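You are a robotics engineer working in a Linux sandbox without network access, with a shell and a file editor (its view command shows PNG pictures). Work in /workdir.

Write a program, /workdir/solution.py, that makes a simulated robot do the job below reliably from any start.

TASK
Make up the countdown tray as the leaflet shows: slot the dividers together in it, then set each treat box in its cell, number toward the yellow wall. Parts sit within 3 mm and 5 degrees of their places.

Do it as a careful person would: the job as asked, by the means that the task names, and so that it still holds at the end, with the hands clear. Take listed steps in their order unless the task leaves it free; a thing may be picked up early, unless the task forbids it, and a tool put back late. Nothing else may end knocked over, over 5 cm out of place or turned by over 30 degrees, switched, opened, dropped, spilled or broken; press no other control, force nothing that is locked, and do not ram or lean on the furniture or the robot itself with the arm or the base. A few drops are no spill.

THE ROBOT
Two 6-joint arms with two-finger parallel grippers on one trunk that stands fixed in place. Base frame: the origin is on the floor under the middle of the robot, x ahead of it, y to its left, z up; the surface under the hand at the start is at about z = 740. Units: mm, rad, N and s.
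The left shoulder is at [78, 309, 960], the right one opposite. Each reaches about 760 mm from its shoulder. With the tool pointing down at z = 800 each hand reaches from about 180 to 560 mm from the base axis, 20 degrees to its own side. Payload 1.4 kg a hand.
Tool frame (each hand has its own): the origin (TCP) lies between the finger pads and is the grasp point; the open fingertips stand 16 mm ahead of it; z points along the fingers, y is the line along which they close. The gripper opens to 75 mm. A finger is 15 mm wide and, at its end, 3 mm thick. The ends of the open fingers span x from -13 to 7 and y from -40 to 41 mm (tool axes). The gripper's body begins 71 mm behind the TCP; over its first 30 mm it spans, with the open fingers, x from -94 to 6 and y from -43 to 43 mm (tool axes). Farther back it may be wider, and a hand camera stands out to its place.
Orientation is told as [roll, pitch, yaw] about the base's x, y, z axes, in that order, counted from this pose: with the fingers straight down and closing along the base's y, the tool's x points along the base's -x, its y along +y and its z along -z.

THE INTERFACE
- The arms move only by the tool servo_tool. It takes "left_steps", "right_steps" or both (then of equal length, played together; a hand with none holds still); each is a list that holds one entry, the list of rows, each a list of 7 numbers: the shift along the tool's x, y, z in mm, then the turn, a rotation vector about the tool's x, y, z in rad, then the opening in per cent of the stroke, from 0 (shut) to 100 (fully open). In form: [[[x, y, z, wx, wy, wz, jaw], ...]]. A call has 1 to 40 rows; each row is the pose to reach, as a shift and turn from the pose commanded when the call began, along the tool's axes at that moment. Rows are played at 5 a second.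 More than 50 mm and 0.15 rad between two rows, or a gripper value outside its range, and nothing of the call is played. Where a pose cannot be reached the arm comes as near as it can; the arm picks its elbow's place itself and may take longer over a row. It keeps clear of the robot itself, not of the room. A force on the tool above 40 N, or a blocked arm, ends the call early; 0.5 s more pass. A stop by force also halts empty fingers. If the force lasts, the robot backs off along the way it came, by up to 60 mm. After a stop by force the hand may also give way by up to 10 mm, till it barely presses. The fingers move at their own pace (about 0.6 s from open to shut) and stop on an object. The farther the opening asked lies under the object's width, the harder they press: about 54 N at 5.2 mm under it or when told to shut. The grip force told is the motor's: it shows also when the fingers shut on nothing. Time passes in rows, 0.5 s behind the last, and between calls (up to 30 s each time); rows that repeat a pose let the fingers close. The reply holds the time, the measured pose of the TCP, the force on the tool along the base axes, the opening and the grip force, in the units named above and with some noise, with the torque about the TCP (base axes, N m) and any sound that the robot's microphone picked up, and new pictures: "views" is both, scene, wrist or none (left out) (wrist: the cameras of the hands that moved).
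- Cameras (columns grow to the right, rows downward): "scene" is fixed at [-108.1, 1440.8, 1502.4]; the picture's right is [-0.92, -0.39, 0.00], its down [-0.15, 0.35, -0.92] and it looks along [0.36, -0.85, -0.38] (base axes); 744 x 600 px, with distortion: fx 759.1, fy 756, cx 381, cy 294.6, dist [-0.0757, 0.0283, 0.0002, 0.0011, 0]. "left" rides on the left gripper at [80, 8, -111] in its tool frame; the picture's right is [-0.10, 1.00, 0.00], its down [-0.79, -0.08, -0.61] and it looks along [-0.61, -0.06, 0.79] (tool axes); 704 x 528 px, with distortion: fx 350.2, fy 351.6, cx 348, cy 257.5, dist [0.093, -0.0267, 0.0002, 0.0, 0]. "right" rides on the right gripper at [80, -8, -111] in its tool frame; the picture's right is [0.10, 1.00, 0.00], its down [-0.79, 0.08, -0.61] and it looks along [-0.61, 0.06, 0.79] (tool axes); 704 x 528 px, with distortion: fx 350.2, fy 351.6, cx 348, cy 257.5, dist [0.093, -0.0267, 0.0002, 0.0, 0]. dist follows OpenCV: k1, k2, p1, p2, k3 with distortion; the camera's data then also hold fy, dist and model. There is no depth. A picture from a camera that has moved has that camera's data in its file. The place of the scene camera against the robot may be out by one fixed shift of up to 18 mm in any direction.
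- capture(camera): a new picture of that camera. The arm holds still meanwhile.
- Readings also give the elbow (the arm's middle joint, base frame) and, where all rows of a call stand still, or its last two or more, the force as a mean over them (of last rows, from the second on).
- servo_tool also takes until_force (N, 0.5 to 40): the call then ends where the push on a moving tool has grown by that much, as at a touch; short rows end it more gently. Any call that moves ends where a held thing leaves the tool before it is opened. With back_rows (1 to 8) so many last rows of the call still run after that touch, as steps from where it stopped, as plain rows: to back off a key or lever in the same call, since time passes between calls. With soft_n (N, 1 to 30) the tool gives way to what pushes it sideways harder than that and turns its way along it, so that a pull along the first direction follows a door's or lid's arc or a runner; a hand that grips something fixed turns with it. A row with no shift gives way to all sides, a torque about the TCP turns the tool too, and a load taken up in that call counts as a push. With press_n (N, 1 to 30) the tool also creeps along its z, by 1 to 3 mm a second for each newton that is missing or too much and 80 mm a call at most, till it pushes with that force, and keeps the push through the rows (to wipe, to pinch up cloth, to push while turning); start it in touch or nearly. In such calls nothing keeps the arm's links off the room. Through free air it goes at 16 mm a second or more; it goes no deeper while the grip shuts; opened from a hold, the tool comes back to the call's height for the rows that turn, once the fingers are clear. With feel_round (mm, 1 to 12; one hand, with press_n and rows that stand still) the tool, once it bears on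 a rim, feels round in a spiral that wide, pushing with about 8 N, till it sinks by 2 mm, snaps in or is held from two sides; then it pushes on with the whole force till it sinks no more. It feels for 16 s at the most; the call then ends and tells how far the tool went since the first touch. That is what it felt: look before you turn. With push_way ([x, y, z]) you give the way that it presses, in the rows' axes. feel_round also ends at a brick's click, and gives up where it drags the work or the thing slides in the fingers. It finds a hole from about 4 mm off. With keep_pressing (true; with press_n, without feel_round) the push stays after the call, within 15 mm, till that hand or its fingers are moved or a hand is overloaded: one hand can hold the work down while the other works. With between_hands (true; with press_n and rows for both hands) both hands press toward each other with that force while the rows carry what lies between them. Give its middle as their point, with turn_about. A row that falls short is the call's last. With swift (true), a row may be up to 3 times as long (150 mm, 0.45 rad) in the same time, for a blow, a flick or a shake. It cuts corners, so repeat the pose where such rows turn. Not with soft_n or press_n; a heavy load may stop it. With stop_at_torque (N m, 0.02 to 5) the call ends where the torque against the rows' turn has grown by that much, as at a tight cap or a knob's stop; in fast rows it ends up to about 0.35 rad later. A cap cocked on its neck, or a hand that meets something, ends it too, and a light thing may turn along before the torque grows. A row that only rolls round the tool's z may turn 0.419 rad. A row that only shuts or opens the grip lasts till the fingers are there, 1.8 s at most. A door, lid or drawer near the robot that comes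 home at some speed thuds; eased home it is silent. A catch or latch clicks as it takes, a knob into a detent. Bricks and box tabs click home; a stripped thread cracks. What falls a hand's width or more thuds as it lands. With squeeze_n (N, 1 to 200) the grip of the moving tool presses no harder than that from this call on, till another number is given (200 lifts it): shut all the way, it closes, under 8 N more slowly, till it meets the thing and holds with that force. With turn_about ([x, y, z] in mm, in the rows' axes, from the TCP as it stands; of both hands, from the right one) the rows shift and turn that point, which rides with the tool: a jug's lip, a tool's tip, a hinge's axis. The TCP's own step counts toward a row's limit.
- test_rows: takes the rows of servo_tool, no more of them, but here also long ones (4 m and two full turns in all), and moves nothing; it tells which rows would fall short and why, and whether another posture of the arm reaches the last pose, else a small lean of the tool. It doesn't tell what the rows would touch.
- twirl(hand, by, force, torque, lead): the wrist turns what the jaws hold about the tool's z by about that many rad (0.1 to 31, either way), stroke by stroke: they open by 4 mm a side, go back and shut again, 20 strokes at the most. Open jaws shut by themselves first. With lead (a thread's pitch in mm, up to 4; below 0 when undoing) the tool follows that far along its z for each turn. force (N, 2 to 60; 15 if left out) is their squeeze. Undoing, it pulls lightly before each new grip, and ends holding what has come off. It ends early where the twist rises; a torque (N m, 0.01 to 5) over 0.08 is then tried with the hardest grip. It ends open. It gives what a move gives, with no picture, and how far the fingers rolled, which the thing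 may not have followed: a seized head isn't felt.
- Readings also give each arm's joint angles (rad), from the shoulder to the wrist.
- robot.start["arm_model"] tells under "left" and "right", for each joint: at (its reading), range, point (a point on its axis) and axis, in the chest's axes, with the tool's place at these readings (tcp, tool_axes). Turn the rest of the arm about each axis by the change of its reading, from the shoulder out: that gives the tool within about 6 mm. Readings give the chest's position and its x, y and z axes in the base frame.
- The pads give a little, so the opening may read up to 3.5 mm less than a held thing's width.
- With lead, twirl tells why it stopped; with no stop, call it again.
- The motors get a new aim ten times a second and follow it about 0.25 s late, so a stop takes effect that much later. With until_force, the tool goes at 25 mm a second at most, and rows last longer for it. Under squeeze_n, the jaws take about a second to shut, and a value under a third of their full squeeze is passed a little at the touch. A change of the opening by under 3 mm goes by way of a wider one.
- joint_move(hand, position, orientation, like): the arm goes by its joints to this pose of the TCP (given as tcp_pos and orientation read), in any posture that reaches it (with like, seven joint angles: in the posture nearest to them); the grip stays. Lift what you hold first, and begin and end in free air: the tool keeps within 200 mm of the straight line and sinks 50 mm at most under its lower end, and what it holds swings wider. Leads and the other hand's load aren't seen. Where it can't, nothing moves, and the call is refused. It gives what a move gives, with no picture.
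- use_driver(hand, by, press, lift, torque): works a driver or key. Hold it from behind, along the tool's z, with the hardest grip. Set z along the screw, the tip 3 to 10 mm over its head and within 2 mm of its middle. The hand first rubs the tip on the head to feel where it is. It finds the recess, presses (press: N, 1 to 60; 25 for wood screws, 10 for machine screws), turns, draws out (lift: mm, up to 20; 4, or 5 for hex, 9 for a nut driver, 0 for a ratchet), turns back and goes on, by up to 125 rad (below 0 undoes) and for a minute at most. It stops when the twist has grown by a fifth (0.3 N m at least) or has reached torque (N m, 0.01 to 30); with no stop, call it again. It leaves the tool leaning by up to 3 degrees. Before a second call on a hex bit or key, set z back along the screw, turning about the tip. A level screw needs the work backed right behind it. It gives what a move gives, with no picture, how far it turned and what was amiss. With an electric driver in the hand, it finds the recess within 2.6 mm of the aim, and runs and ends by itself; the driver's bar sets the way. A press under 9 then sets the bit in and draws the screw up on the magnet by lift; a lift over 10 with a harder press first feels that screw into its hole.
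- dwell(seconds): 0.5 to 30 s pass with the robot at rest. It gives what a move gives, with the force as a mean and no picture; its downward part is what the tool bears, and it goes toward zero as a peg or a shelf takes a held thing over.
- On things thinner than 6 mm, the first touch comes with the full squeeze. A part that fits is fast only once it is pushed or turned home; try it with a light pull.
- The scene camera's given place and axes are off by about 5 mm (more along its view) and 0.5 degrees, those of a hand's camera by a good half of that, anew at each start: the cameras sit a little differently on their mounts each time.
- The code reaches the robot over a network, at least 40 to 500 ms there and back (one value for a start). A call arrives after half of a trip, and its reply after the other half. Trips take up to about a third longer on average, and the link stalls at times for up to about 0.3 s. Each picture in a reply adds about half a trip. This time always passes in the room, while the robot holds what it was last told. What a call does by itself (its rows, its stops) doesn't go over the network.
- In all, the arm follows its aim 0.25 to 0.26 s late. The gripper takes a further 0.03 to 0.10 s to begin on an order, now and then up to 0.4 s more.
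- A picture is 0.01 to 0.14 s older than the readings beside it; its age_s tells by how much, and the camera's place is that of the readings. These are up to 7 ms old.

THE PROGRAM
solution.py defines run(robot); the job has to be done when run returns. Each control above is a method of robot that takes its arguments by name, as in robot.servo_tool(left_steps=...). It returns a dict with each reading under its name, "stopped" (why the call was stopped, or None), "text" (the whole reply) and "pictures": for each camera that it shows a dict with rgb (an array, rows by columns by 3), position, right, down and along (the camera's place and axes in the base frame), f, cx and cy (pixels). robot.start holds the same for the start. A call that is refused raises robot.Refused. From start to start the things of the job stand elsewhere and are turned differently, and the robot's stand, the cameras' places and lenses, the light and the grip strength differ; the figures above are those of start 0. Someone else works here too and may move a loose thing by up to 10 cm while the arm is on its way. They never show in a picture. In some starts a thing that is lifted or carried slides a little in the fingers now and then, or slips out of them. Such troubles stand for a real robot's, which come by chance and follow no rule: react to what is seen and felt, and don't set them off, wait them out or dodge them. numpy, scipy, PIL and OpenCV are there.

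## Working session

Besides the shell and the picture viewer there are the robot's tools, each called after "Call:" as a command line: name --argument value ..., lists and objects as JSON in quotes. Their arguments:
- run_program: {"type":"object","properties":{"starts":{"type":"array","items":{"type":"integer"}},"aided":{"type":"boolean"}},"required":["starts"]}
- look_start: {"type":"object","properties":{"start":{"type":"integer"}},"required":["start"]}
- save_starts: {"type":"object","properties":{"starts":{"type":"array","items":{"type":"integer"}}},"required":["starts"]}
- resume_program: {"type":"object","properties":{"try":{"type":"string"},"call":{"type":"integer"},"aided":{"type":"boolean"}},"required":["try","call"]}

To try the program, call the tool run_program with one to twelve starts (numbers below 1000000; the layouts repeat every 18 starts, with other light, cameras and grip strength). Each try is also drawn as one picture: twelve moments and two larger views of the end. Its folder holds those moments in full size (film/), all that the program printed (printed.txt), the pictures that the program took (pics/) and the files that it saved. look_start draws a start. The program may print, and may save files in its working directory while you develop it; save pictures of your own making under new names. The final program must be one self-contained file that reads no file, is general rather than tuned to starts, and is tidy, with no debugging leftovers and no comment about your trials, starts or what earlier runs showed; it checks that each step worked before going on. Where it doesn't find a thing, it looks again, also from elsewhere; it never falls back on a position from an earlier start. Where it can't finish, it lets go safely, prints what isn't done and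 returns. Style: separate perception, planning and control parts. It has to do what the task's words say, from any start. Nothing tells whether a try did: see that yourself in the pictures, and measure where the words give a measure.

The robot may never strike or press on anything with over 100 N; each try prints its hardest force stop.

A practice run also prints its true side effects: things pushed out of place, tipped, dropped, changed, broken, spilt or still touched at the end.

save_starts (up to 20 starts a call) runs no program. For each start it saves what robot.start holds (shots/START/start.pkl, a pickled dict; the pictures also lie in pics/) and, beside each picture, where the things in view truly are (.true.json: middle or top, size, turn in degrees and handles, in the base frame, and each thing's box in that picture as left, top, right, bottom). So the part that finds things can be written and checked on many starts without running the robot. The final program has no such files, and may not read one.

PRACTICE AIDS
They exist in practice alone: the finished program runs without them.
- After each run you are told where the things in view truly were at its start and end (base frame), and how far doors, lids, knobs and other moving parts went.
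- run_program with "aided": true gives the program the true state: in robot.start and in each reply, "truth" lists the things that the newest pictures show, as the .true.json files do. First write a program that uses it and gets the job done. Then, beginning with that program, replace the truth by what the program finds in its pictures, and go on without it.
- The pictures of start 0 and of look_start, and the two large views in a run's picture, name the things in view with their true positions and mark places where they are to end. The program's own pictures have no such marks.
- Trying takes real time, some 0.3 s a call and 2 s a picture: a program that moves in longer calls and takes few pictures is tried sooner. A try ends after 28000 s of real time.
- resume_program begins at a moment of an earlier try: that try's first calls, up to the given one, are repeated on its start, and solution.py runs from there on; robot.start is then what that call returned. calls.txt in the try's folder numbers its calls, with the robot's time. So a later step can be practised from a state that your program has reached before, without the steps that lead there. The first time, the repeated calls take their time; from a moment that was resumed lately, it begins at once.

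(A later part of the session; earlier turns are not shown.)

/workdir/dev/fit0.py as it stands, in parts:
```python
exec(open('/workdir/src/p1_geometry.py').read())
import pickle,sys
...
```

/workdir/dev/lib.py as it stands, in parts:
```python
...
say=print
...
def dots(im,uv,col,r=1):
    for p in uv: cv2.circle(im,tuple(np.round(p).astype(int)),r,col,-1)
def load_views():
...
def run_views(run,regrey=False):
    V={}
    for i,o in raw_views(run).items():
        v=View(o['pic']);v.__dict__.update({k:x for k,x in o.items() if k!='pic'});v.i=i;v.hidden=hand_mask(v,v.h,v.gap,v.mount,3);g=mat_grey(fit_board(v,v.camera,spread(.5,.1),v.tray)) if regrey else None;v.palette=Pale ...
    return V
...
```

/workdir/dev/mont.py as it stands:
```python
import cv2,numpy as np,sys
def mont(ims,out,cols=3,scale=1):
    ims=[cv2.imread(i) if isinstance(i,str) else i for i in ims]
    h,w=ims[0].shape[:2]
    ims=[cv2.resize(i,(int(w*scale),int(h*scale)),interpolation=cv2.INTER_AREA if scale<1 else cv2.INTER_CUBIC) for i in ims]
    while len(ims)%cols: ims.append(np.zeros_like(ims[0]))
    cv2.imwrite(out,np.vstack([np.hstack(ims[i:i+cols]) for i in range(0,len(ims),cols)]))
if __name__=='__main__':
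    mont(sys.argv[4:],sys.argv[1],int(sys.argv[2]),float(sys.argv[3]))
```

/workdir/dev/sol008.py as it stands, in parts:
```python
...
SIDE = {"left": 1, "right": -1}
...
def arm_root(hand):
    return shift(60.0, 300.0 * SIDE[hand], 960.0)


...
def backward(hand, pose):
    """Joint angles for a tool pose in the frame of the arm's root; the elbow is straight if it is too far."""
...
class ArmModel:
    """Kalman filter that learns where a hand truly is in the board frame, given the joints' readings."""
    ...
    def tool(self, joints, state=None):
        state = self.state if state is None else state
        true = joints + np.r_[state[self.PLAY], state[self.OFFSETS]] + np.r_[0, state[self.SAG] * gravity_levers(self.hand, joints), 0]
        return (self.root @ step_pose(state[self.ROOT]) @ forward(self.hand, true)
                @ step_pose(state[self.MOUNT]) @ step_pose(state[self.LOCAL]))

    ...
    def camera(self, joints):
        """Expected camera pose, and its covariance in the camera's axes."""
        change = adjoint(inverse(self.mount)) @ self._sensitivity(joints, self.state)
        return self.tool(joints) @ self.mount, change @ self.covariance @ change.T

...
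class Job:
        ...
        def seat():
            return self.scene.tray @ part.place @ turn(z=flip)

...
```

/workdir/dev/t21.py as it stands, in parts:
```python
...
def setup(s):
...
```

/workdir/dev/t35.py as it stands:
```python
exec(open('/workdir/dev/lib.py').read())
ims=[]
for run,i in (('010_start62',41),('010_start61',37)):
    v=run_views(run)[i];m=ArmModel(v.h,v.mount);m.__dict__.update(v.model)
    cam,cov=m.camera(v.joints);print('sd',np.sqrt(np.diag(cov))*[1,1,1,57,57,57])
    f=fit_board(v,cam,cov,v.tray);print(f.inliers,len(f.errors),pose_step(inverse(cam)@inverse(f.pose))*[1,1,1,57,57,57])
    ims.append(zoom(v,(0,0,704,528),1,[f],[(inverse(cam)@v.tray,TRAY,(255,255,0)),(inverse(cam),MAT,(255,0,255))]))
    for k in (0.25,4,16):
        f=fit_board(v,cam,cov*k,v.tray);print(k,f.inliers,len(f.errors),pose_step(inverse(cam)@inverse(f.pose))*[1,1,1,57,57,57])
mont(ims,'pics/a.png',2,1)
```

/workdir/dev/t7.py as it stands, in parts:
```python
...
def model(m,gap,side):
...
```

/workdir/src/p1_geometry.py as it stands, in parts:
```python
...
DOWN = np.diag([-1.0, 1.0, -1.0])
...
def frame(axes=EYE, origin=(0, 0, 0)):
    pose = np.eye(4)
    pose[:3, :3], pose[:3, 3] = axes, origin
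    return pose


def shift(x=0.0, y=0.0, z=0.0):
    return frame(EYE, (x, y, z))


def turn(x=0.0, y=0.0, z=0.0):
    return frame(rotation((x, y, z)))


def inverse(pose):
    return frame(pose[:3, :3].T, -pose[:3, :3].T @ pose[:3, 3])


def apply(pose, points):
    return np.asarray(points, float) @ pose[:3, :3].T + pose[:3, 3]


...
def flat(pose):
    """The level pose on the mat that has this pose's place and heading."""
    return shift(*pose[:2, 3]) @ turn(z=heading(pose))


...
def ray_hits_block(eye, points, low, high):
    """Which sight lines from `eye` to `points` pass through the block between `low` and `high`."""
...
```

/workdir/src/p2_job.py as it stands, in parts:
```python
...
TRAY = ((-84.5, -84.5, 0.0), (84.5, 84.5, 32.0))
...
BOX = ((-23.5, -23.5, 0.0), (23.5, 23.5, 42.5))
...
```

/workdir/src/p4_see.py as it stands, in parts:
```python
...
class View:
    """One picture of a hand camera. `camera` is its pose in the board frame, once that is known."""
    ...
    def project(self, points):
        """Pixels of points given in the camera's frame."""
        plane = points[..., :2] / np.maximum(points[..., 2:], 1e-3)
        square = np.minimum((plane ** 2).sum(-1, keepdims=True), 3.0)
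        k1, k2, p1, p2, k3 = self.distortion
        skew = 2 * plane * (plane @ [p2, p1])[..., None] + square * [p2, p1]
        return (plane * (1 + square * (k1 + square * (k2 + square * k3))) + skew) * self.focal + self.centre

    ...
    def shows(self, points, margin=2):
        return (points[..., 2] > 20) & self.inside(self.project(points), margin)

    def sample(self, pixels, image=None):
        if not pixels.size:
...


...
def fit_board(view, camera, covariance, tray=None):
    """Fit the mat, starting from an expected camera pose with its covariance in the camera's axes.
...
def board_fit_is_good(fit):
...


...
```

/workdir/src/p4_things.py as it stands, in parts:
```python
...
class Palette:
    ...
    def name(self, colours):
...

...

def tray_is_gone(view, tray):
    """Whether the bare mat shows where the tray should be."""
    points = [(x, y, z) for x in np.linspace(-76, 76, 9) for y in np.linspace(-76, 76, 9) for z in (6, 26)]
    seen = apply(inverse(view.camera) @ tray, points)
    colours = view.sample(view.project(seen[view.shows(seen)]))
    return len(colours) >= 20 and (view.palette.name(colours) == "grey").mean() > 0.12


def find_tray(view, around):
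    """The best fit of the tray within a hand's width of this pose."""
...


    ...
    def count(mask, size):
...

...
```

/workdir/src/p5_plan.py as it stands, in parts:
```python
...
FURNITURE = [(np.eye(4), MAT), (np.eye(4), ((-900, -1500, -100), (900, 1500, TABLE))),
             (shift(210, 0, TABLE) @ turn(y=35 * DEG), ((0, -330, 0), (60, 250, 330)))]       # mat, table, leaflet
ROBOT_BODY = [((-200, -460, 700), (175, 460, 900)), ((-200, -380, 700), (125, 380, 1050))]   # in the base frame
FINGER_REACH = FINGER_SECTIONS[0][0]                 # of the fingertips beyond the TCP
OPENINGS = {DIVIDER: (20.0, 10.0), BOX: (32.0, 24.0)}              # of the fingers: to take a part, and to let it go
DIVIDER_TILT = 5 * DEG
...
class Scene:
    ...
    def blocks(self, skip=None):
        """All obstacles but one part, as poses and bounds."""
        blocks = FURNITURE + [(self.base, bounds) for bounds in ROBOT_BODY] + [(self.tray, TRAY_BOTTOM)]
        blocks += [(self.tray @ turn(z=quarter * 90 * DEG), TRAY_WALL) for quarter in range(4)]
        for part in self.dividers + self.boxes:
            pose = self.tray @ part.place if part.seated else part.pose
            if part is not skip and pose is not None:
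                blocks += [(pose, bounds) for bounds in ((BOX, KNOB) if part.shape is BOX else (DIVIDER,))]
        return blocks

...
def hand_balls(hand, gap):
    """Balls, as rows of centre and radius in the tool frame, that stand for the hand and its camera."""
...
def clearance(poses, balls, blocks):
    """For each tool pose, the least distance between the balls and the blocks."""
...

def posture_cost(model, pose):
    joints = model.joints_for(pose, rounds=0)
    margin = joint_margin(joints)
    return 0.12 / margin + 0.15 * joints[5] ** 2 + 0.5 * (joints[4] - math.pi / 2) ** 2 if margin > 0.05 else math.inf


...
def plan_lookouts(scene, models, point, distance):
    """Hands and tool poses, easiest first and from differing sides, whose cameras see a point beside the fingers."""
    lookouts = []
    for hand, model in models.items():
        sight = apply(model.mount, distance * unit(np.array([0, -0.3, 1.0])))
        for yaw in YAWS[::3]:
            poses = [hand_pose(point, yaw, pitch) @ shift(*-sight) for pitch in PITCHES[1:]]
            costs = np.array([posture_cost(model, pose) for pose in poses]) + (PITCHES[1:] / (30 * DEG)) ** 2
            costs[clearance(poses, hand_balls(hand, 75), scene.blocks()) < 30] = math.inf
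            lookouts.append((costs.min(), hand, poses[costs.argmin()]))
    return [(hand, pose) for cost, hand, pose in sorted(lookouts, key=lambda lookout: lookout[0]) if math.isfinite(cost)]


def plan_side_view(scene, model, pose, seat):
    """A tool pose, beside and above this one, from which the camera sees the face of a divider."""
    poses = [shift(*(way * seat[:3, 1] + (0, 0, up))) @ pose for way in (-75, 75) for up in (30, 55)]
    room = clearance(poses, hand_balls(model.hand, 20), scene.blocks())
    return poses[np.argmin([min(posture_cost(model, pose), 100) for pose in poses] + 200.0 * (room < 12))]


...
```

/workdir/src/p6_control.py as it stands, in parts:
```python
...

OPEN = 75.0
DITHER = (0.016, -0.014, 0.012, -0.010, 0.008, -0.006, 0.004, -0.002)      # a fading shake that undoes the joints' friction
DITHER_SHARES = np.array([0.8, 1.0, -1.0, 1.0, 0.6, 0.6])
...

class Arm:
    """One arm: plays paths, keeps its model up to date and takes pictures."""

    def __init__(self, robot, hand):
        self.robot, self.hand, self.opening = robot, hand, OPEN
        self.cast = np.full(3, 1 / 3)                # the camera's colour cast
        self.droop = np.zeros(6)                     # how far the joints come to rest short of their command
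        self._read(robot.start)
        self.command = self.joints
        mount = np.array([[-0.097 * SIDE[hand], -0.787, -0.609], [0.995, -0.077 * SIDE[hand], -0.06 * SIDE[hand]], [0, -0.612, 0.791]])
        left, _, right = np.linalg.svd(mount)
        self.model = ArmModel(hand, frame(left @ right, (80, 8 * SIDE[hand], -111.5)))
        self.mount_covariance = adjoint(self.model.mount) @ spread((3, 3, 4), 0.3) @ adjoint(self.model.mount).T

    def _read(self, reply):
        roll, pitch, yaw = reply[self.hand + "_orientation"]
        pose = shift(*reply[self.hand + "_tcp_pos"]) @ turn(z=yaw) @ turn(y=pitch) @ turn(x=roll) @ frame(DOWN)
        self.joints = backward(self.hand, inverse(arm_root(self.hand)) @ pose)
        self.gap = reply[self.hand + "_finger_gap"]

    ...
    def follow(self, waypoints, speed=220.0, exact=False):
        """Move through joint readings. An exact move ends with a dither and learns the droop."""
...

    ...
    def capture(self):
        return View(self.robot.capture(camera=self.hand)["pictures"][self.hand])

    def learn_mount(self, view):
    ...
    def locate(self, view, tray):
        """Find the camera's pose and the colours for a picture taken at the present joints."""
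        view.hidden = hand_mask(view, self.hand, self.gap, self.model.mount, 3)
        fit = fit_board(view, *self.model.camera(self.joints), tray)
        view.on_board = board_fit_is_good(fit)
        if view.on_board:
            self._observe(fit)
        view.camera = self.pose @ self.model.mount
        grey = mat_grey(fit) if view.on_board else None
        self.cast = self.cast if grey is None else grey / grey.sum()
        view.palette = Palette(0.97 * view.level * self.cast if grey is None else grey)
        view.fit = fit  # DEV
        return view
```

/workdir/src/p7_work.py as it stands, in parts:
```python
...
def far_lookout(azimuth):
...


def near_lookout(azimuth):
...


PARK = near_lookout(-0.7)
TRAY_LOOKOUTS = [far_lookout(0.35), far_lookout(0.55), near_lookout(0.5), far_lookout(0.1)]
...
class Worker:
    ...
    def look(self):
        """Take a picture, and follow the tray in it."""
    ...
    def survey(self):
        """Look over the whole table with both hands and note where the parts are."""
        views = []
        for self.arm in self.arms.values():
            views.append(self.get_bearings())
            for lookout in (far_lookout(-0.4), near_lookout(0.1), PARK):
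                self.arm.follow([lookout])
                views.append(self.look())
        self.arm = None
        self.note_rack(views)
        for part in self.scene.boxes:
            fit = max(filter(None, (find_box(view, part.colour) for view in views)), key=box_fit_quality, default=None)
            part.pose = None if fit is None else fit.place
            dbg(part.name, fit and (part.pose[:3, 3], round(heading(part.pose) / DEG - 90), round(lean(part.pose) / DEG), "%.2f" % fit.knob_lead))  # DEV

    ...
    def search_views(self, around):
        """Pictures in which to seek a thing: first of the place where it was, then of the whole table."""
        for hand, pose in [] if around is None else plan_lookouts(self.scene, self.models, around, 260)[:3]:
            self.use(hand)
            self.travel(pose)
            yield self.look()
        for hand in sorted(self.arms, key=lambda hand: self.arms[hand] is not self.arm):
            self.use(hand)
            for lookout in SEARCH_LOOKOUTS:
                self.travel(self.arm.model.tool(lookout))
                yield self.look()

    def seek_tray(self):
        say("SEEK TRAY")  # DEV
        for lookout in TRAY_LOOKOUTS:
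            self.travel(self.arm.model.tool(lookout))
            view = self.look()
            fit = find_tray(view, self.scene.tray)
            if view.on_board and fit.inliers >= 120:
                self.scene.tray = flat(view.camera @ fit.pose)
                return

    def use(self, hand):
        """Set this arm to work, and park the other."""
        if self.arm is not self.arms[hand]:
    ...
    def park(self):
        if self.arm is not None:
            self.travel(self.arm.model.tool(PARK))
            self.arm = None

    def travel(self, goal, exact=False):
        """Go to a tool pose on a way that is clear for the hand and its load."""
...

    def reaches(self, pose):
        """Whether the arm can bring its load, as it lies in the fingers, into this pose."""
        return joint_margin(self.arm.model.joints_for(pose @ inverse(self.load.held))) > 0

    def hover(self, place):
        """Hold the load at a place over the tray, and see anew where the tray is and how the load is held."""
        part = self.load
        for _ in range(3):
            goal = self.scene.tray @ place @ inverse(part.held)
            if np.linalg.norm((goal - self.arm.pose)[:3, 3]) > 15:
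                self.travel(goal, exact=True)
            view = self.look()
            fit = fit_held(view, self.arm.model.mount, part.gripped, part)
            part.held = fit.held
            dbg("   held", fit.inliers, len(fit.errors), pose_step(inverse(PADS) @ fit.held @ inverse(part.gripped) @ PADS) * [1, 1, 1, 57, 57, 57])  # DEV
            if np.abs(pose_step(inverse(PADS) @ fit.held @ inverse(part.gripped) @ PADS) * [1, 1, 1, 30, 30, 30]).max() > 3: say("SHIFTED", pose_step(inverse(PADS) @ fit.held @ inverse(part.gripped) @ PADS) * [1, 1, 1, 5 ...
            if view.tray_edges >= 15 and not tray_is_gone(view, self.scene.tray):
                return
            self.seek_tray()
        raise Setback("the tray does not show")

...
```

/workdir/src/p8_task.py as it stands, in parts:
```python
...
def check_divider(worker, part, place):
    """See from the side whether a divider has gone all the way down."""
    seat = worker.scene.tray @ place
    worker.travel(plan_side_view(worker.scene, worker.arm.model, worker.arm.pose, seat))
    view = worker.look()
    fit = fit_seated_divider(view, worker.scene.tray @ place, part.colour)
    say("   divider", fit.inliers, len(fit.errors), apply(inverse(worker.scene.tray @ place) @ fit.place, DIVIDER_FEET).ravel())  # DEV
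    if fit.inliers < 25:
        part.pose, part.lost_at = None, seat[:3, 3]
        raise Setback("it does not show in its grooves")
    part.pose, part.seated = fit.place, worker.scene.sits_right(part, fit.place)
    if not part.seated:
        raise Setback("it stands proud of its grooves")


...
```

```bash
cd /workdir; cat > dev/t36.py <<'EOF'
exec(open('/workdir/dev/lib.py').read())
for run in ('010_start55','010_start60','010_start61','010_start62','010_start63','010_start65','009_start66','009_start56'):
    L,R=pickle.load(open('/workdir/runs/%s/log.pkl'%run,'rb'));out=[]
    for i,o in R.items():
        h=o['h'];a,p=L[i-1][2],o['pic']
        if h+'_tcp_pos' not in a: continue
        roll,pitch,yaw=a[h+'_orientation'];T=shift(*a[h+'_tcp_pos'])@turn(z=yaw)@turn(y=pitch)@turn(x=roll)@frame(DOWN)
        C=frame(np.array([p['right'],p['down'],p['along']]).T,p['position']);M=inverse(T)@C
        out.append((i,o['caller'],o['on_board'],h,M))
    s=[]
    for h in SIDE:
        Ms=[x for x in out if x[3]==h];M0=np.median([x[4] for x in Ms],0)
        for i,c,ob,_,M in Ms:
            d=np.linalg.norm((M-M0)[:3,3]);e=np.abs((M-M0)[:3,:3]).max()
            if d>0.8 or e>0.005: s.append('%d %s %.1f %.3f %s'%(i,c[:9],d,e,ob))
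    print(run,len(R),s)
L,R=pickle.load(open('/workdir/runs/010_start62/log.pkl','rb'))
print(np.array(L[40][1]['left_steps'][0]));print(L[40][2]['text'][:300]);print(L[41][2]['text'],L[41][2]['pictures']['left']['age_s'])
EOF
python dev/t36.py
sed -i 's/for p in uv: cv2.circle(im,tuple(np.round(p).astype(int)),r,col,-1)/for p in np.clip(uv,-9999,9999): cv2.circle(im,tuple(np.round(p).astype(int)),r,col,-1)/' dev/lib.py; python dev/t35.py
```

```text
010_start55 55 ['18 survey 0.9 0.002 True', '117 set_down 1.6 0.002 True', '184 hover 1.1 0.001 True', '190 place_box 0.8 0.001 True', '5 survey 0.8 0.002 True', '48 hover 0.9 0.002 True', '150 reach_box 0.9 0.002 True', '229 hover 0.8 0.002 True', '237 reach_box 0.9 0.002 True']
010_start60 62 ['20 survey 1.1 0.001 True', '28 hover 1.5 0.001 True', '39 check_div 1.3 0.004 True', '47 hover 1.3 0.002 True', '59 check_div 1.6 0.003 True', '61 sighted 1.5 0.002 True', '110 reach_box 1.6 0.001 True', '116 hover 1.3 0.002 True', '129 hover 1.3 0.001 True', '135 place_box 1.0 0.001 True', '168 reach_box 1.6 0.001 True', '187 reach_box 1.8 0.002 True', '200 place_box 1.3 0.002 True', '246 reach_box 1.2 0.001 True', '258 reach_box 1.5 0.002 False', '209 set_down 0.9 0.004 True', '240 set_down 1.4 0.003 True']
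010_start61 65 ['14 survey 1.4 0.003 True', '26 hover 1.3 0.001 True', '37 check_div 1.4 0.002 False', '45 hover 1.5 0.002 True', '53 hover 1.6 0.001 True', '63 check_div 1.5 0.001 True', '110 reach_box 1.0 0.001 True', '116 hover 1.6 0.003 True', '126 reach_box 1.1 0.001 False', '132 set_down 2.2 0.002 True', '170 hover 0.9 0.002 True', '193 reach_box 1.5 0.001 True', '219 reach_box 1.8 0.001 True', '246 reach_box 1.4 0.003 True', '276 reach_box 2.3 0.001 True', '289 place_box 0.9 0.002 True', '316 place_box 0.9 0.002 True', '240 set_down 1.0 0.002 True', '262 reach_box 1.1 0.003 True']
010_start62 176 ['18 survey 1.1 0.001 True', '23 sighted 1.0 0.001 True', '26 sighted 1.3 0.001 True', '29 hover 1.5 0.001 True', '41 check_div 7.1 0.021 False', '47 sighted 0.9 0.001 True', '50 hover 1.7 0.001 True', '61 check_div 1.5 0.001 True', '63 sighted 1.1 0.000 True', '66 sighted 0.8 0.001 True', '69 hover 1.0 0.001 True', '88 hover 1.1 0.001 True', '117 reach_box 2.1 0.001 True', '142 reach_box 1.3 0.001 True', '154 seek_tray 0.9 0.001 True', '156 seek_tray 0.8 0.001 True', '179 set_down 1.3 0.001 True', '184 reach_box 1.3 0.001 True', '205 seek_tray 0.9 0.001 True', '215 seek_tray 0.9 0.001 True', '220 set_down 1.1 0.001 True', '225 reach_box 1.3 0.001 True', '262 set_down 1.0 0.001 True', '267 reach_box 1.5 0.001 True', '296 seek_tray 1.0 0.004 True', '298 seek_tray 0.9 0.001 True', '303 set_down 1.4 0.001 True', '308 reach_box 1.4 0.001 True', '323 hover 0.9 0.001 True', '344 set_down 1.5 0.002 True', '349 reach_box 1.1 0.001 True', '375 hover 1.0 0.001 True', '386 set_down 2.0 0.001 True', '391 reach_box 1.5 0.001 True', '449 reach_box 1.4 0.000 False', '494 reach_box 1.3 0.001 True', '498 set_down 1.6 0.003 True', '503 reach_box 1.6 0.000 True', '530 reach_box 2.0 0.001 True',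 '549 reach_box 1.1 0.001 True', '554 hover 1.0 0.002 True', '5 survey 1.4 0.002 True', '7 survey 0.9 0.001 True', '114 place_box 0.9 0.001 True', '136 set_down 0.9 0.000 True', '434 reach_box 1.0 0.001 True', '464 reach_box 0.9 0.001 True', '477 place_box 1.5 0.002 True', '484 hover 0.8 0.002 True']
010_start63 54 ['18 survey 0.9 0.001 True', '26 hover 1.4 0.002 True', '37 check_div 1.3 0.002 True', '45 hover 1.5 0.003 True', '56 check_div 1.1 0.003 True', '133 reach_box 1.1 0.003 True', '172 reach_box 1.0 0.002 True', '214 reach_box 1.2 0.003 True']
010_start65 55 ['18 survey 1.1 0.001 True', '20 sighted 1.0 0.000 True', '26 hover 1.1 0.000 True', '37 check_div 1.4 0.002 True', '45 hover 2.1 0.002 True', '55 check_div 1.9 0.001 True', '109 reach_box 1.8 0.000 True', '115 set_down 2.3 0.002 True', '138 reach_box 1.3 0.002 True', '150 place_box 1.1 0.001 True', '168 reach_box 1.9 0.002 True', '173 hover 1.0 0.001 True', '179 place_box 0.9 0.001 True', '212 reach_box 1.0 0.001 True', '218 hover 1.4 0.001 True', '224 place_box 1.7 0.002 True', '241 reach_box 2.2 0.001 True', '135 place_box 2.0 0.001 True', '182 reach_box 0.8 0.002 False']
009_start66 63 ['14 survey 1.0 0.001 True', '18 survey 1.6 0.004 True', '20 sighted 1.0 0.002 True', '26 hover 1.7 0.001 True', '37 check_div 1.6 0.002 True', '45 hover 1.1 0.003 True', '51 hover 1.7 0.002 True', '59 hover 1.2 0.001 True', '70 hover 1.0 0.002 True', '81 check_div 1.3 0.002 True', '133 reach_box 1.3 0.001 True', '143 place_box 1.5 0.001 True', '162 set_down 1.8 0.002 True', '167 reach_box 2.2 0.002 False', '193 reach_box 1.8 0.002 True', '221 reach_box 1.5 0.002 True', '233 place_box 1.3 0.003 True', '247 reach_box 0.9 0.001 True', '275 reach_box 2.0 0.002 True', '7 survey 0.9 0.001 True', '181 reach_box 1.4 0.002 True', '187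 set_down 0.9 0.002 True', '218 place_box 1.1 0.001 True']
009_start56 86 ['18 survey 0.8 0.001 True', '26 hover 1.3 0.001 True', '33 hover 1.2 0.001 True', '42 hover 1.3 0.001 True', '50 hover 0.9 0.001 True', '58 hover 1.7 0.001 True', '67 hover 1.2 0.001 True', '80 check_div 1.6 0.002 True', '88 hover 1.2 0.001 True', '97 check_div 1.4 0.001 True', '175 reach_box 1.5 0.001 False', '180 hover 1.2 0.001 True', '186 place_box 1.3 0.000 True', '219 reach_box 0.9 0.000 False', '223 reach_box 1.3 0.001 False', '227 reach_box 1.5 0.001 False', '231 reach_box 1.0 0.001 False', '235 reach_box 1.0 0.001 False', '239 reach_box 0.9 0.001 False', '243 reach_box 1.2 0.001 False', '258 reach_box 1.4 0.001 True', '291 set_down 1.7 0.001 True', '330 reach_box 0.9 0.001 False', '334 reach_box 1.0 0.003 False', '338 reach_box 1.3 0.001 False', '342 reach_box 1.2 0.001 False', '346 reach_box 1.2 0.001 False', '348 search_vi 0.9 0.001 True', '350 reach_box 1.1 0.001 False', '354 reach_box 1.1 0.001 False', '5 survey 0.9 0.003 True', '315 hover 1.3 0.002 True']
[[ -6.33  -0.7   -6.76   0.     0.     0.    13.33]
 [ -6.33  -0.7   -6.76   0.     0.     0.    13.33]
 [ -9.22 -25.73 -10.65   0.     0.     0.    13.33]
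 [-12.08 -50.83 -14.58   0.     0.     0.    13.33]
 [-14.93 -75.96 -18.54   0.     0.     0.    13.33]
 [-14.93 -75.96 -18.54   0.     0.     0.    13.33]
 [-14.97 -75.92 -18.55   0.     0.     0.    13.33]]
t: 103.2
left_tcp_pos: [473.5, 25.4, 824.8]
left_orientation: [-0.082, -0.687, -1.517]
left_ft_force: [-3.5, 1.2, -2.1]
left_wrist_torque: [-0.05, 0.0, -0.04]
left_finger_gap: 10.2
left_finger_force: 0.1
left_joint angles: [0.447, 0.813, 0.0, 1.361, 0.674, 0.934, -1.002]
left_elbow: [250.9, 208.0, 1
taken 0.053
sd [0.96 0.76 1.19 0.15 0.17 0.18]
27 46 [ 1.98 -1.07 -0.43 -0.01  0.12  0.19]
0.25 22 38 [-0.04  0.01  0.07  0.01 -0.01  0.  ]
4 51 59 [ 3.83 -2.15 -1.19 -0.49  0.03 -0.04]
16 176 188 [ 5.28  4.64 -1.27 -0.58  0.38  1.1 ]
sd [0.88 0.97 0.99 0.15 0.16 0.16]
150 241 [ 2.11 -2.4   0.63  0.13  0.04 -0.15]
0.25 136 204 [-0.5  -0.39 -0.08 -0.02  0.01 -0.02]
4 344 372 [ 2.84 -0.09 -3.9  -0.23  0.33  0.42]
16 420 442 [ 3.31  2.42 -0.54 -0.23  0.32  0.43]
```

View /workdir/pics/a.png

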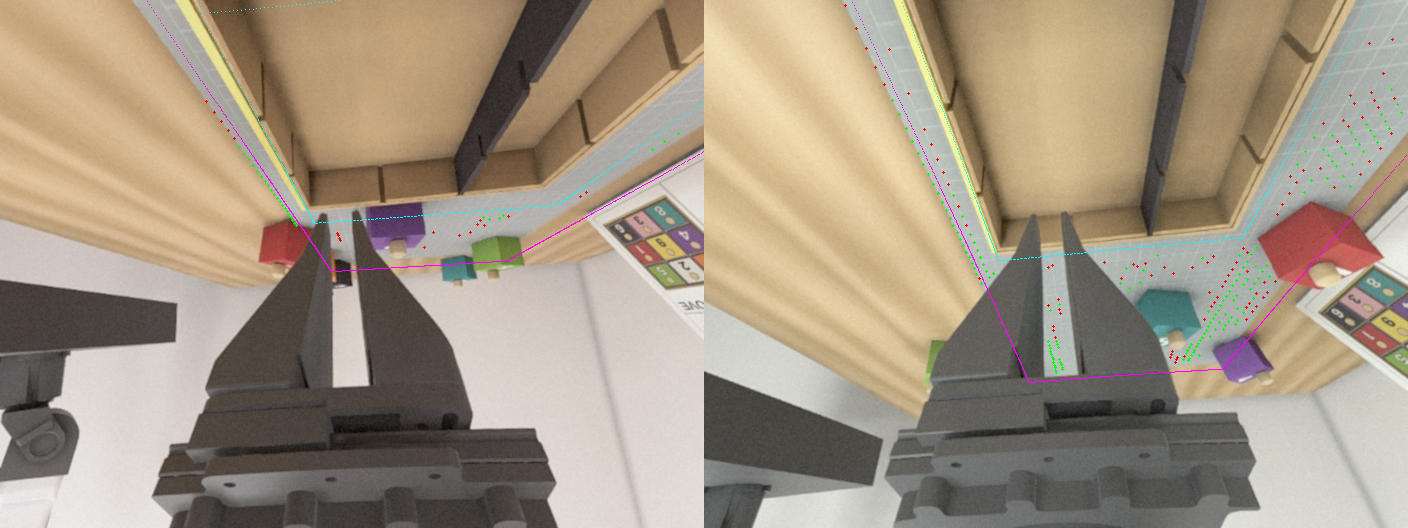

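```bash
cd /workdir; cat > dev/t37.py <<'EOF'
exec(open('/workdir/dev/lib.py').read())
def tp(a,h):
    roll,pitch,yaw=a[h+'_orientation'];return shift(*a[h+'_tcp_pos'])@turn(z=yaw)@turn(y=pitch)@turn(x=roll)@frame(DOWN)
def cp(p): return frame(np.array([p['right'],p['down'],p['along']]).T,p['position'])
import collections
S=collections.defaultdict(list)
for run in ('010_start55','010_start60','010_start61','010_start62','010_start63','010_start65'):
    L,R=pickle.load(open('/workdir/runs/%s/log.pkl'%run,'rb'))
    M={h:inverse(tp(L[0][2],h))@cp(L[0][2]['pictures'][h]) for h in SIDE}
    J=lambda T,h:backward(h,inverse(arm_root(h))@T)
    for i,o in R.items():
        h=o['h'];a,p=L[i-1][2],o['pic']
        if h+'_tcp_pos' not in a: continue
        T=cp(p)@inverse(M[h]);S[o['caller']].append(np.r_[(T-tp(a,h))[:3,3],1000*(J(T,h)-J(tp(a,h),h))])
    for i in range(1,len(L)):
        if L[i][0]=='servo_tool' and L[i-1][0]=='servo_tool':
            (k,rows),=L[i][1].items();h=k[:-6]
            if len(rows[0])==1 and np.abs(rows[0][0][:6]).max()<1e-6 and rows[0][0][6]>0:
                a,b=L[i-1][2],L[i][2];S['open'].append(np.r_[(tp(b,h)-tp(a,h))[:3,3],1000*(J(tp(b,h),h)-J(tp(a,h),h))])
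print(p['right'],p['position'],M['left'])
for k,v in S.items():
    v=np.array(v);print('%-14s'%k,len(v),'mean',v.mean(0).round(1),'sd',v.std(0).round(1))
print(np.array(S['hover'])[:25].round(1))
EOF
python dev/t37.py
```

```text
[-0.74  0.67 -0.06] [ 416.3 -112.2  995.6] [[  -0.1    -0.79   -0.61   78.45]
 [   1.     -0.08   -0.06    8.24]
 [   0.     -0.61    0.79 -112.63]
 [   0.      0.      0.      1.  ]]
survey         36 mean [-0.   0.1  0.1 -0.1  0.3 -0.6  0.2  0.2 -0.2] sd [0.4 0.5 0.3 1.9 2.1 2.2 1.3 1.3 1.5]
sighted        48 mean [ 0.3  0.1  0.  -0.   0.8 -1.7  0.5 -0.  -0.4] sd [0.4 0.3 0.3 0.9 1.4 2.4 2.  1.1 0.9]
hover          101 mean [ 0.2  0.1  0.1 -0.2  1.  -2.3  1.4 -0.2 -0.3] sd [0.6 0.5 0.4 1.1 3.8 7.2 4.1 1.3 1.2]
check_divider  24 mean [ 0.3 -0.1  0.3 -0.   0.1 -1.2  0.3 -0.2 -0.2] sd [1.2 0.9 1.4 1.5 3.9 6.2 3.9 1.9 1.4]
reach_box      84 mean [-0.1  0.   0.1  0.  -0.3 -0.1  0.6 -0.1 -0.4] sd [0.8 0.6 0.4 1.7 3.7 5.8 3.2 1.6 1.8]
place_box      54 mean [ 0.1  0.   0.  -0.   0.4 -0.7  0.3  0.  -0.1] sd [0.5 0.4 0.4 1.1 2.1 3.7 2.6 1.4 1. ]
set_down       27 mean [-0.3  0.3  0.3 -0.1 -1.8  1.8 -0.9 -0.3 -0.3] sd [0.9 0.5 0.4 2.5 1.8 3.4 2.2 1.9 2.8]
search_views   9 mean [-0.   0.1 -0.   0.3  0.5 -0.8  0.7 -0.  -0.1] sd [0.3 0.2 0.2 0.6 0.9 1.3 1.  1.2 1. ]
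open           106 mean [ 0.1  0.1  0.   0.   0.2 -0.1 -0.6 -0.   0.2] sd [0.6 0.4 1.  0.9 2.2 5.9 5.3 1.3 1.1]
seek_tray      84 mean [-0.1  0.1  0.1 -0.2  0.2 -0.8  1.  -0.3 -0.2] sd [0.3 0.2 0.2 0.8 1.4 2.  1.1 0.8 0.8]
[[ -0.7  -0.1  -0.1   1.1  -2.7   5.5  -2.7   2.5   0.1]
 [ -1.1   0.1  -0.5   2.4  -2.6   6.1  -3.8   3.7   1.5]
 [ -0.    0.2  -0.3   0.7   2.1  -2.6   2.5   0.8   0.5]
 [  0.3  -0.   -0.1  -0.4   1.   -1.5   0.6  -0.7  -0.9]
 [  0.1   0.7  -0.3   1.3  -1.5   4.   -4.9  -0.1  -1.5]
 [ -0.3   0.3  -0.2   1.   -1.    2.7  -1.5   0.8   1. ]
 [ -0.6   0.   -0.6   1.   -5.1  11.7  -6.9   1.9  -0.3]
 [ -0.3   0.3  -0.2   0.7   0.5  -0.1   1.    0.    0.5]
 [ -0.7   0.    0.6   1.3  -4.7   6.8  -2.9   2.2   0.8]
 [ -0.3   0.5  -0.2   1.    1.6  -2.2   2.7  -0.3   1.1]
 [  0.1  -0.2  -0.4  -0.4   0.5   1.4  -2.9  -0.3  -2.2]
 [  0.2  -0.6  -0.4  -2.1  -1.2   3.3  -4.1  -1.3  -1.8]
 [ -0.8  -0.8  -0.7   0.4  -1.8   6.5  -2.5   2.3  -0.7]
 [  1.3  -0.3  -0.4  -0.1  13.5 -24.8  12.4  -0.5   0.5]
 [  1.1  -0.2  -0.5  -0.2   7.8 -12.1   6.2  -0.1   1.3]
 [  0.4  -0.2   0.1  -0.    0.1  -0.7  -1.   -0.5   0. ]
 [  0.2  -0.2  -0.4   0.5   1.7  -1.2  -0.4   0.9   2.2]
 [  0.5   1.4  -0.6  -3.    2.   -1.6   0.2  -1.1   0.1]
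 [  1.2   0.1  -0.5  -0.9   5.   -6.1   1.   -1.5  -1.4]
 [  0.3  -0.2  -0.3   0.2   1.6  -1.5  -0.3  -0.1   0.6]
 [  0.   -0.   -0.2   0.5  -0.7   2.1  -2.5   1.4  -0.1]
 [  0.2   0.1   0.   -0.1   0.    0.   -0.7   0.5   0.1]
 [  0.1  -0.2  -0.5   0.9   1.1  -0.1  -0.7   2.2   2.1]
 [  0.1   0.3  -0.3  -0.5   0.1   1.   -1.7   0.5  -0.6]
 [ -0.   -0.1  -0.1   0.3   0.7  -0.6   0.4   0.5   1.1]]
```

```bash
cd /workdir; python - <<'EOF'
import re
def sub(f,a,b):
    s=open(f).read();assert s.count(a)==1,(f,a,s.count(a));open(f,'w').write(s.replace(a,b))
# geometry
sub('src/p1_geometry.py','''def shift(x=0.0''','''def squared_up(axes):
    """The rotation that is nearest to these rounded axes."""
    left, _, right = np.linalg.svd(axes)
    return left @ right


def shift(x=0.0''')
# walls
sub('src/p5_plan.py','''ROBOT_BODY =''','''WALLS = [(np.eye(4), ((-900, -1000, -100), (900, -655, 900))), (np.eye(4), ((-900, 610, -100), (900, 1000, 900))),
         (np.eye(4), ((405, -1000, -100), (900, 1000, 900)))]      # and the next desk; all with room for the wrist's motor
ROBOT_BODY =''')
sub('src/p5_plan.py','blocks = FURNITURE + [','blocks = FURNITURE + WALLS + [')
sub('src/p5_plan.py','''def posture_cost(''','''def clear_of_walls(model, joints):
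    """These joint readings, with the arm turned inward as far as the room's walls ask for."""
    joints = joints.copy()
    while joints[0] < 0 and clearance([model.tool(joints)], hand_balls(model.hand, OPEN), WALLS)[0] < 25:
        joints[0] += 0.05
    return joints


def posture_cost(''')
sub('src/p6_control.py','OPEN = 75.0\n','')
sub('src/p5_plan.py','OPENINGS = {','OPEN = 75.0\nOPENINGS = {')
sub('src/p5_plan.py','hand_balls(hand, 75)','hand_balls(hand, OPEN)')
sub('src/p5_plan.py','''def plan_side_view(scene, model, pose, seat):
    """A tool pose, beside and above this one, from which the camera sees the face of a divider."""
    poses = [shift(*(way * seat[:3, 1] + (0, 0, up))) @ pose for way in (-75, 75) for up in (30, 55)]
    room = clearance(poses, hand_balls(model.hand, 20), scene.blocks())
    return poses[np.argmin([min(posture_cost(model, pose), 100) for pose in poses] + 200.0 * (room < 12))]
''','''def plan_side_views(scene, model, pose, seat):
    """Tool poses beside and above this one, easiest first, from which the camera sees the face of a divider."""
    poses = [shift(*(way * seat[:3, 1] + (0, 0, up))) @ pose for way in (-75, 75) for up in (30, 55)]
    room = clearance(poses, hand_balls(model.hand, 20), scene.blocks())
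    return [poses[index] for index in np.argsort([min(posture_cost(model, pose), 100) for pose in poses] + 200.0 * (room < 12))[:2]]
''')
# readings at the picture
sub('src/p6_control.py','''class Arm:
''','''def read_tool(reply, hand):
    """The tool's pose in the base frame, as the motors tell it."""
    roll, pitch, yaw = reply[hand + "_orientation"]
    return shift(*reply[hand + "_tcp_pos"]) @ turn(z=yaw) @ turn(y=pitch) @ turn(x=roll) @ frame(DOWN)


def read_camera(picture):
    return frame(squared_up(np.array([picture["right"], picture["down"], picture["along"]], float).T), picture["position"])


class Arm:
''')
sub('src/p6_control.py','''        mount = np.array([[-0.097 * SIDE[hand], -0.787, -0.609], [0.995, -0.077 * SIDE[hand], -0.06 * SIDE[hand]], [0, -0.612, 0.791]])
        left, _, right = np.linalg.svd(mount)
        self.model = ArmModel(hand, frame(left @ right, (80, 8 * SIDE[hand], -111.5)))
''','''        self.read_mount = inverse(read_tool(robot.start, hand)) @ read_camera(robot.start["pictures"][hand])
        axes = [[-0.097 * SIDE[hand], -0.787, -0.609], [0.995, -0.077 * SIDE[hand], -0.06 * SIDE[hand]], [0, -0.612, 0.791]]
        self.model = ArmModel(hand, frame(squared_up(axes), (80, 8 * SIDE[hand], -111.5)))
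''')
sub('src/p6_control.py','''        roll, pitch, yaw = reply[self.hand + "_orientation"]
        pose = shift(*reply[self.hand + "_tcp_pos"]) @ turn(z=yaw) @ turn(y=pitch) @ turn(x=roll) @ frame(DOWN)
        self.joints = backward(self.hand, inverse(arm_root(self.hand)) @ pose)
''','''        self.joints = backward(self.hand, inverse(arm_root(self.hand)) @ read_tool(reply, self.hand))
''')
sub('src/p6_control.py','''        return View(self.robot.capture(camera=self.hand)["pictures"][self.hand])
''','''        """Take a picture and bring the readings up to its moment; take another if the arm was not at rest yet."""
        for _ in range(3):
            picture = self.robot.capture(camera=self.hand)["pictures"][self.hand]
            before = self.pose
            self.joints = backward(self.hand, inverse(arm_root(self.hand)) @ read_camera(picture) @ inverse(self.read_mount))
            if np.linalg.norm((self.pose - before)[:3, 3]) < 3:
                break
        return View(picture)
''')
sub('src/p6_control.py','''        fit = fit_board(view, *self.model.camera(self.joints), tray)
        view.on_board = board_fit_is_good(fit)
''','''        camera, covariance = self.model.camera(self.joints)
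        fit = fit_board(view, camera, covariance, tray)
        if not board_fit_is_good(fit):
            fit = fit_board(view, camera, 16 * covariance, tray)
        view.on_board = board_fit_is_good(fit)
''')
# tray gone
sub('src/p4_things.py','''def tray_is_gone(view, tray):
    """Whether the bare mat shows where the tray should be."""
    points = [(x, y, z) for x in np.linspace(-76, 76, 9) for y in np.linspace(-76, 76, 9) for z in (6, 26)]
    seen = apply(inverse(view.camera) @ tray, points)
''','''def tray_is_gone(view, tray, white_boxes):
    """Whether the bare mat shows where the tray should be. White boxes are left out: in the shade they look like the mat."""
    points = [(x, y, z) for x in np.linspace(-76, 76, 9) for y in np.linspace(-76, 76, 9) for z in (6, 26)]
    seen = apply(inverse(view.camera) @ tray, points)
    for box in white_boxes:
        to_box = inverse(box) @ view.camera
        seen = seen[~ray_hits_block(to_box[:3, 3], apply(to_box, 2 * seen), *np.add(BOX, [[-3], [3]]))]
''')
sub('src/p7_work.py','''                self.arm.follow([lookout])
                views.append(self.look())''','''                self.arm.follow([clear_of_walls(self.arm.model, lookout)])
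                views.append(self.look())''')
sub('src/p7_work.py','''                self.travel(self.arm.model.tool(lookout))
                yield self.look()''','''                self.travel_to_posture(lookout)
                yield self.look()''')
sub('src/p7_work.py','''    def seek_tray(self):
        say("SEEK TRAY")  # DEV
        for lookout in TRAY_LOOKOUTS:
            self.travel(self.arm.model.tool(lookout))
            view = self.look()
            fit = find_tray(view, self.scene.tray)
            if view.on_board and fit.inliers >= 120:
                self.scene.tray = flat(view.camera @ fit.pose)
                return
''','''    def seek_tray(self):
        """Look for the tray from above; tells whether it was found."""
        say("SEEK TRAY")  # DEV
        for lookout in TRAY_LOOKOUTS:
            self.travel_to_posture(lookout)
            view = self.look()
            fit = find_tray(view, self.scene.tray)
            if view.on_board and fit.inliers >= 120:
                self.scene.tray = flat(view.camera @ fit.pose)
                return True
        return False
''')
sub('src/p7_work.py','''            self.travel(self.arm.model.tool(PARK))
''','''            self.travel_to_posture(PARK)
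''')
sub('src/p7_work.py','''    def reaches(self, pose):''','''    def travel_to_posture(self, joints):
        self.travel(self.arm.model.tool(clear_of_walls(self.arm.model, joints)))

    def reaches(self, pose):''')
sub('src/p7_work.py','''        part = self.load
        for _ in range(3):
            goal''','''        part, just_found = self.load, False
        for _ in range(3):
            goal''')
sub('src/p7_work.py','''            if view.tray_edges >= 15 and not tray_is_gone(view, self.scene.tray):
                return
            self.seek_tray()
''','''            white_boxes = [self.arm.pose @ part.held if box is part else self.scene.tray @ box.place
                           for box in self.scene.boxes if box.colour == "white" and (box.seated or box is part)]
            if just_found or view.tray_edges >= 15 and not tray_is_gone(view, self.scene.tray, white_boxes):
                return
            just_found = self.seek_tray()
''')
sub('src/p8_task.py','''    worker.travel(plan_side_view(worker.scene, worker.arm.model, worker.arm.pose, seat))
    view = worker.look()
''','''    for pose in plan_side_views(worker.scene, worker.arm.model, worker.arm.pose, seat):
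        worker.travel(pose)
        view = worker.look()
        if view.on_board:
            break
''')
EOF
cat > dev/t38.py <<'EOF'
exec(open('/workdir/dev/lib.py').read())
for run in ('010_start62','010_start63','009_start56','010_start61'):
    V=run_views(run);gone=[]
    for i,v in V.items():
        if v.caller=='hover':
            w=[p for p in v.parts if p['name']=='white treat box'][0]
            wb=[v.tool@w['held']] if v.load==w['name'] else [v.tray@w['place']] if w['seated'] else []
            points = [(x, y, z) for x in np.linspace(-76, 76, 9) for y in np.linspace(-76, 76, 9) for z in (6, 26)]
            seen = apply(inverse(v.camera) @ v.tray, points)
            for box in wb:
                to_box = inverse(box) @ v.camera
                seen = seen[~ray_hits_block(to_box[:3, 3], apply(to_box, 2 * seen), *np.add(BOX, [[-3], [3]]))]
            col = v.sample(v.project(seen[v.shows(seen)]))
            g=(v.palette.name(col)=='grey').mean()
            if g>0.03: gone.append('%d %s %.2f/%d'%(i,v.load[:6],g,len(col)))
    print(run,gone)
exec(open('/workdir/dev/t21.py').read().split("if __name__")[0])
for s in (0,1,5,6,7,15,3):
    sc,models,tr=setup(s);print(s,tr,[(h,[clear_of_walls(m,j)[0].round(2) for j in (PARK,far_lookout(-.4),far_lookout(-.75),near_lookout(-1))]) for h,m in models.items()])
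EOF
python dev/t38.py | sed 's/np.float64//g'
```

```text
010_start62 ['536 teal t 0.04/132']
010_start63 ['205 black  0.03/124']
009_start56 []
010_start61 []
0 (530.0, 45.0) [('left', [(-0.7), (-0.4), (-0.7), (-1.0)]), ('right', [(-0.7), (-0.4), (-0.55), (-1.0)])]
1 (480.0, -155.0) [('left', [(-0.2), (-0.1), (-0.1), (-0.2)]), ('right', [(-0.7), (-0.4), (-0.75), (-1.0)])]
5 (530.0, 145.0) [('left', [(-0.7), (-0.4), (-0.75), (-1.0)]), ('right', [(-0.45), (-0.25), (-0.25), (-0.45)])]
6 (530.0, 195.0) [('left', [(-0.7), (-0.4), (-0.75), (-1.0)]), ('right', [(-0.2), (-0.15), (-0.15), (-0.2)])]
7 (530.0, 95.0) [('left', [(-0.7), (-0.4), (-0.75), (-1.0)]), ('right', [(-0.7), (-0.4), (-0.4), (-0.7)])]
15 (480.0, 95.0) [('left', [(-0.7), (-0.4), (-0.75), (-1.0)]), ('right', [(-0.7), (-0.4), (-0.4), (-0.7)])]
3 (480.0, -55.0) [('left', [(-0.65), (-0.4), (-0.4), (-0.65)]), ('right', [(-0.7), (-0.4), (-0.75), (-1.0)])]
```

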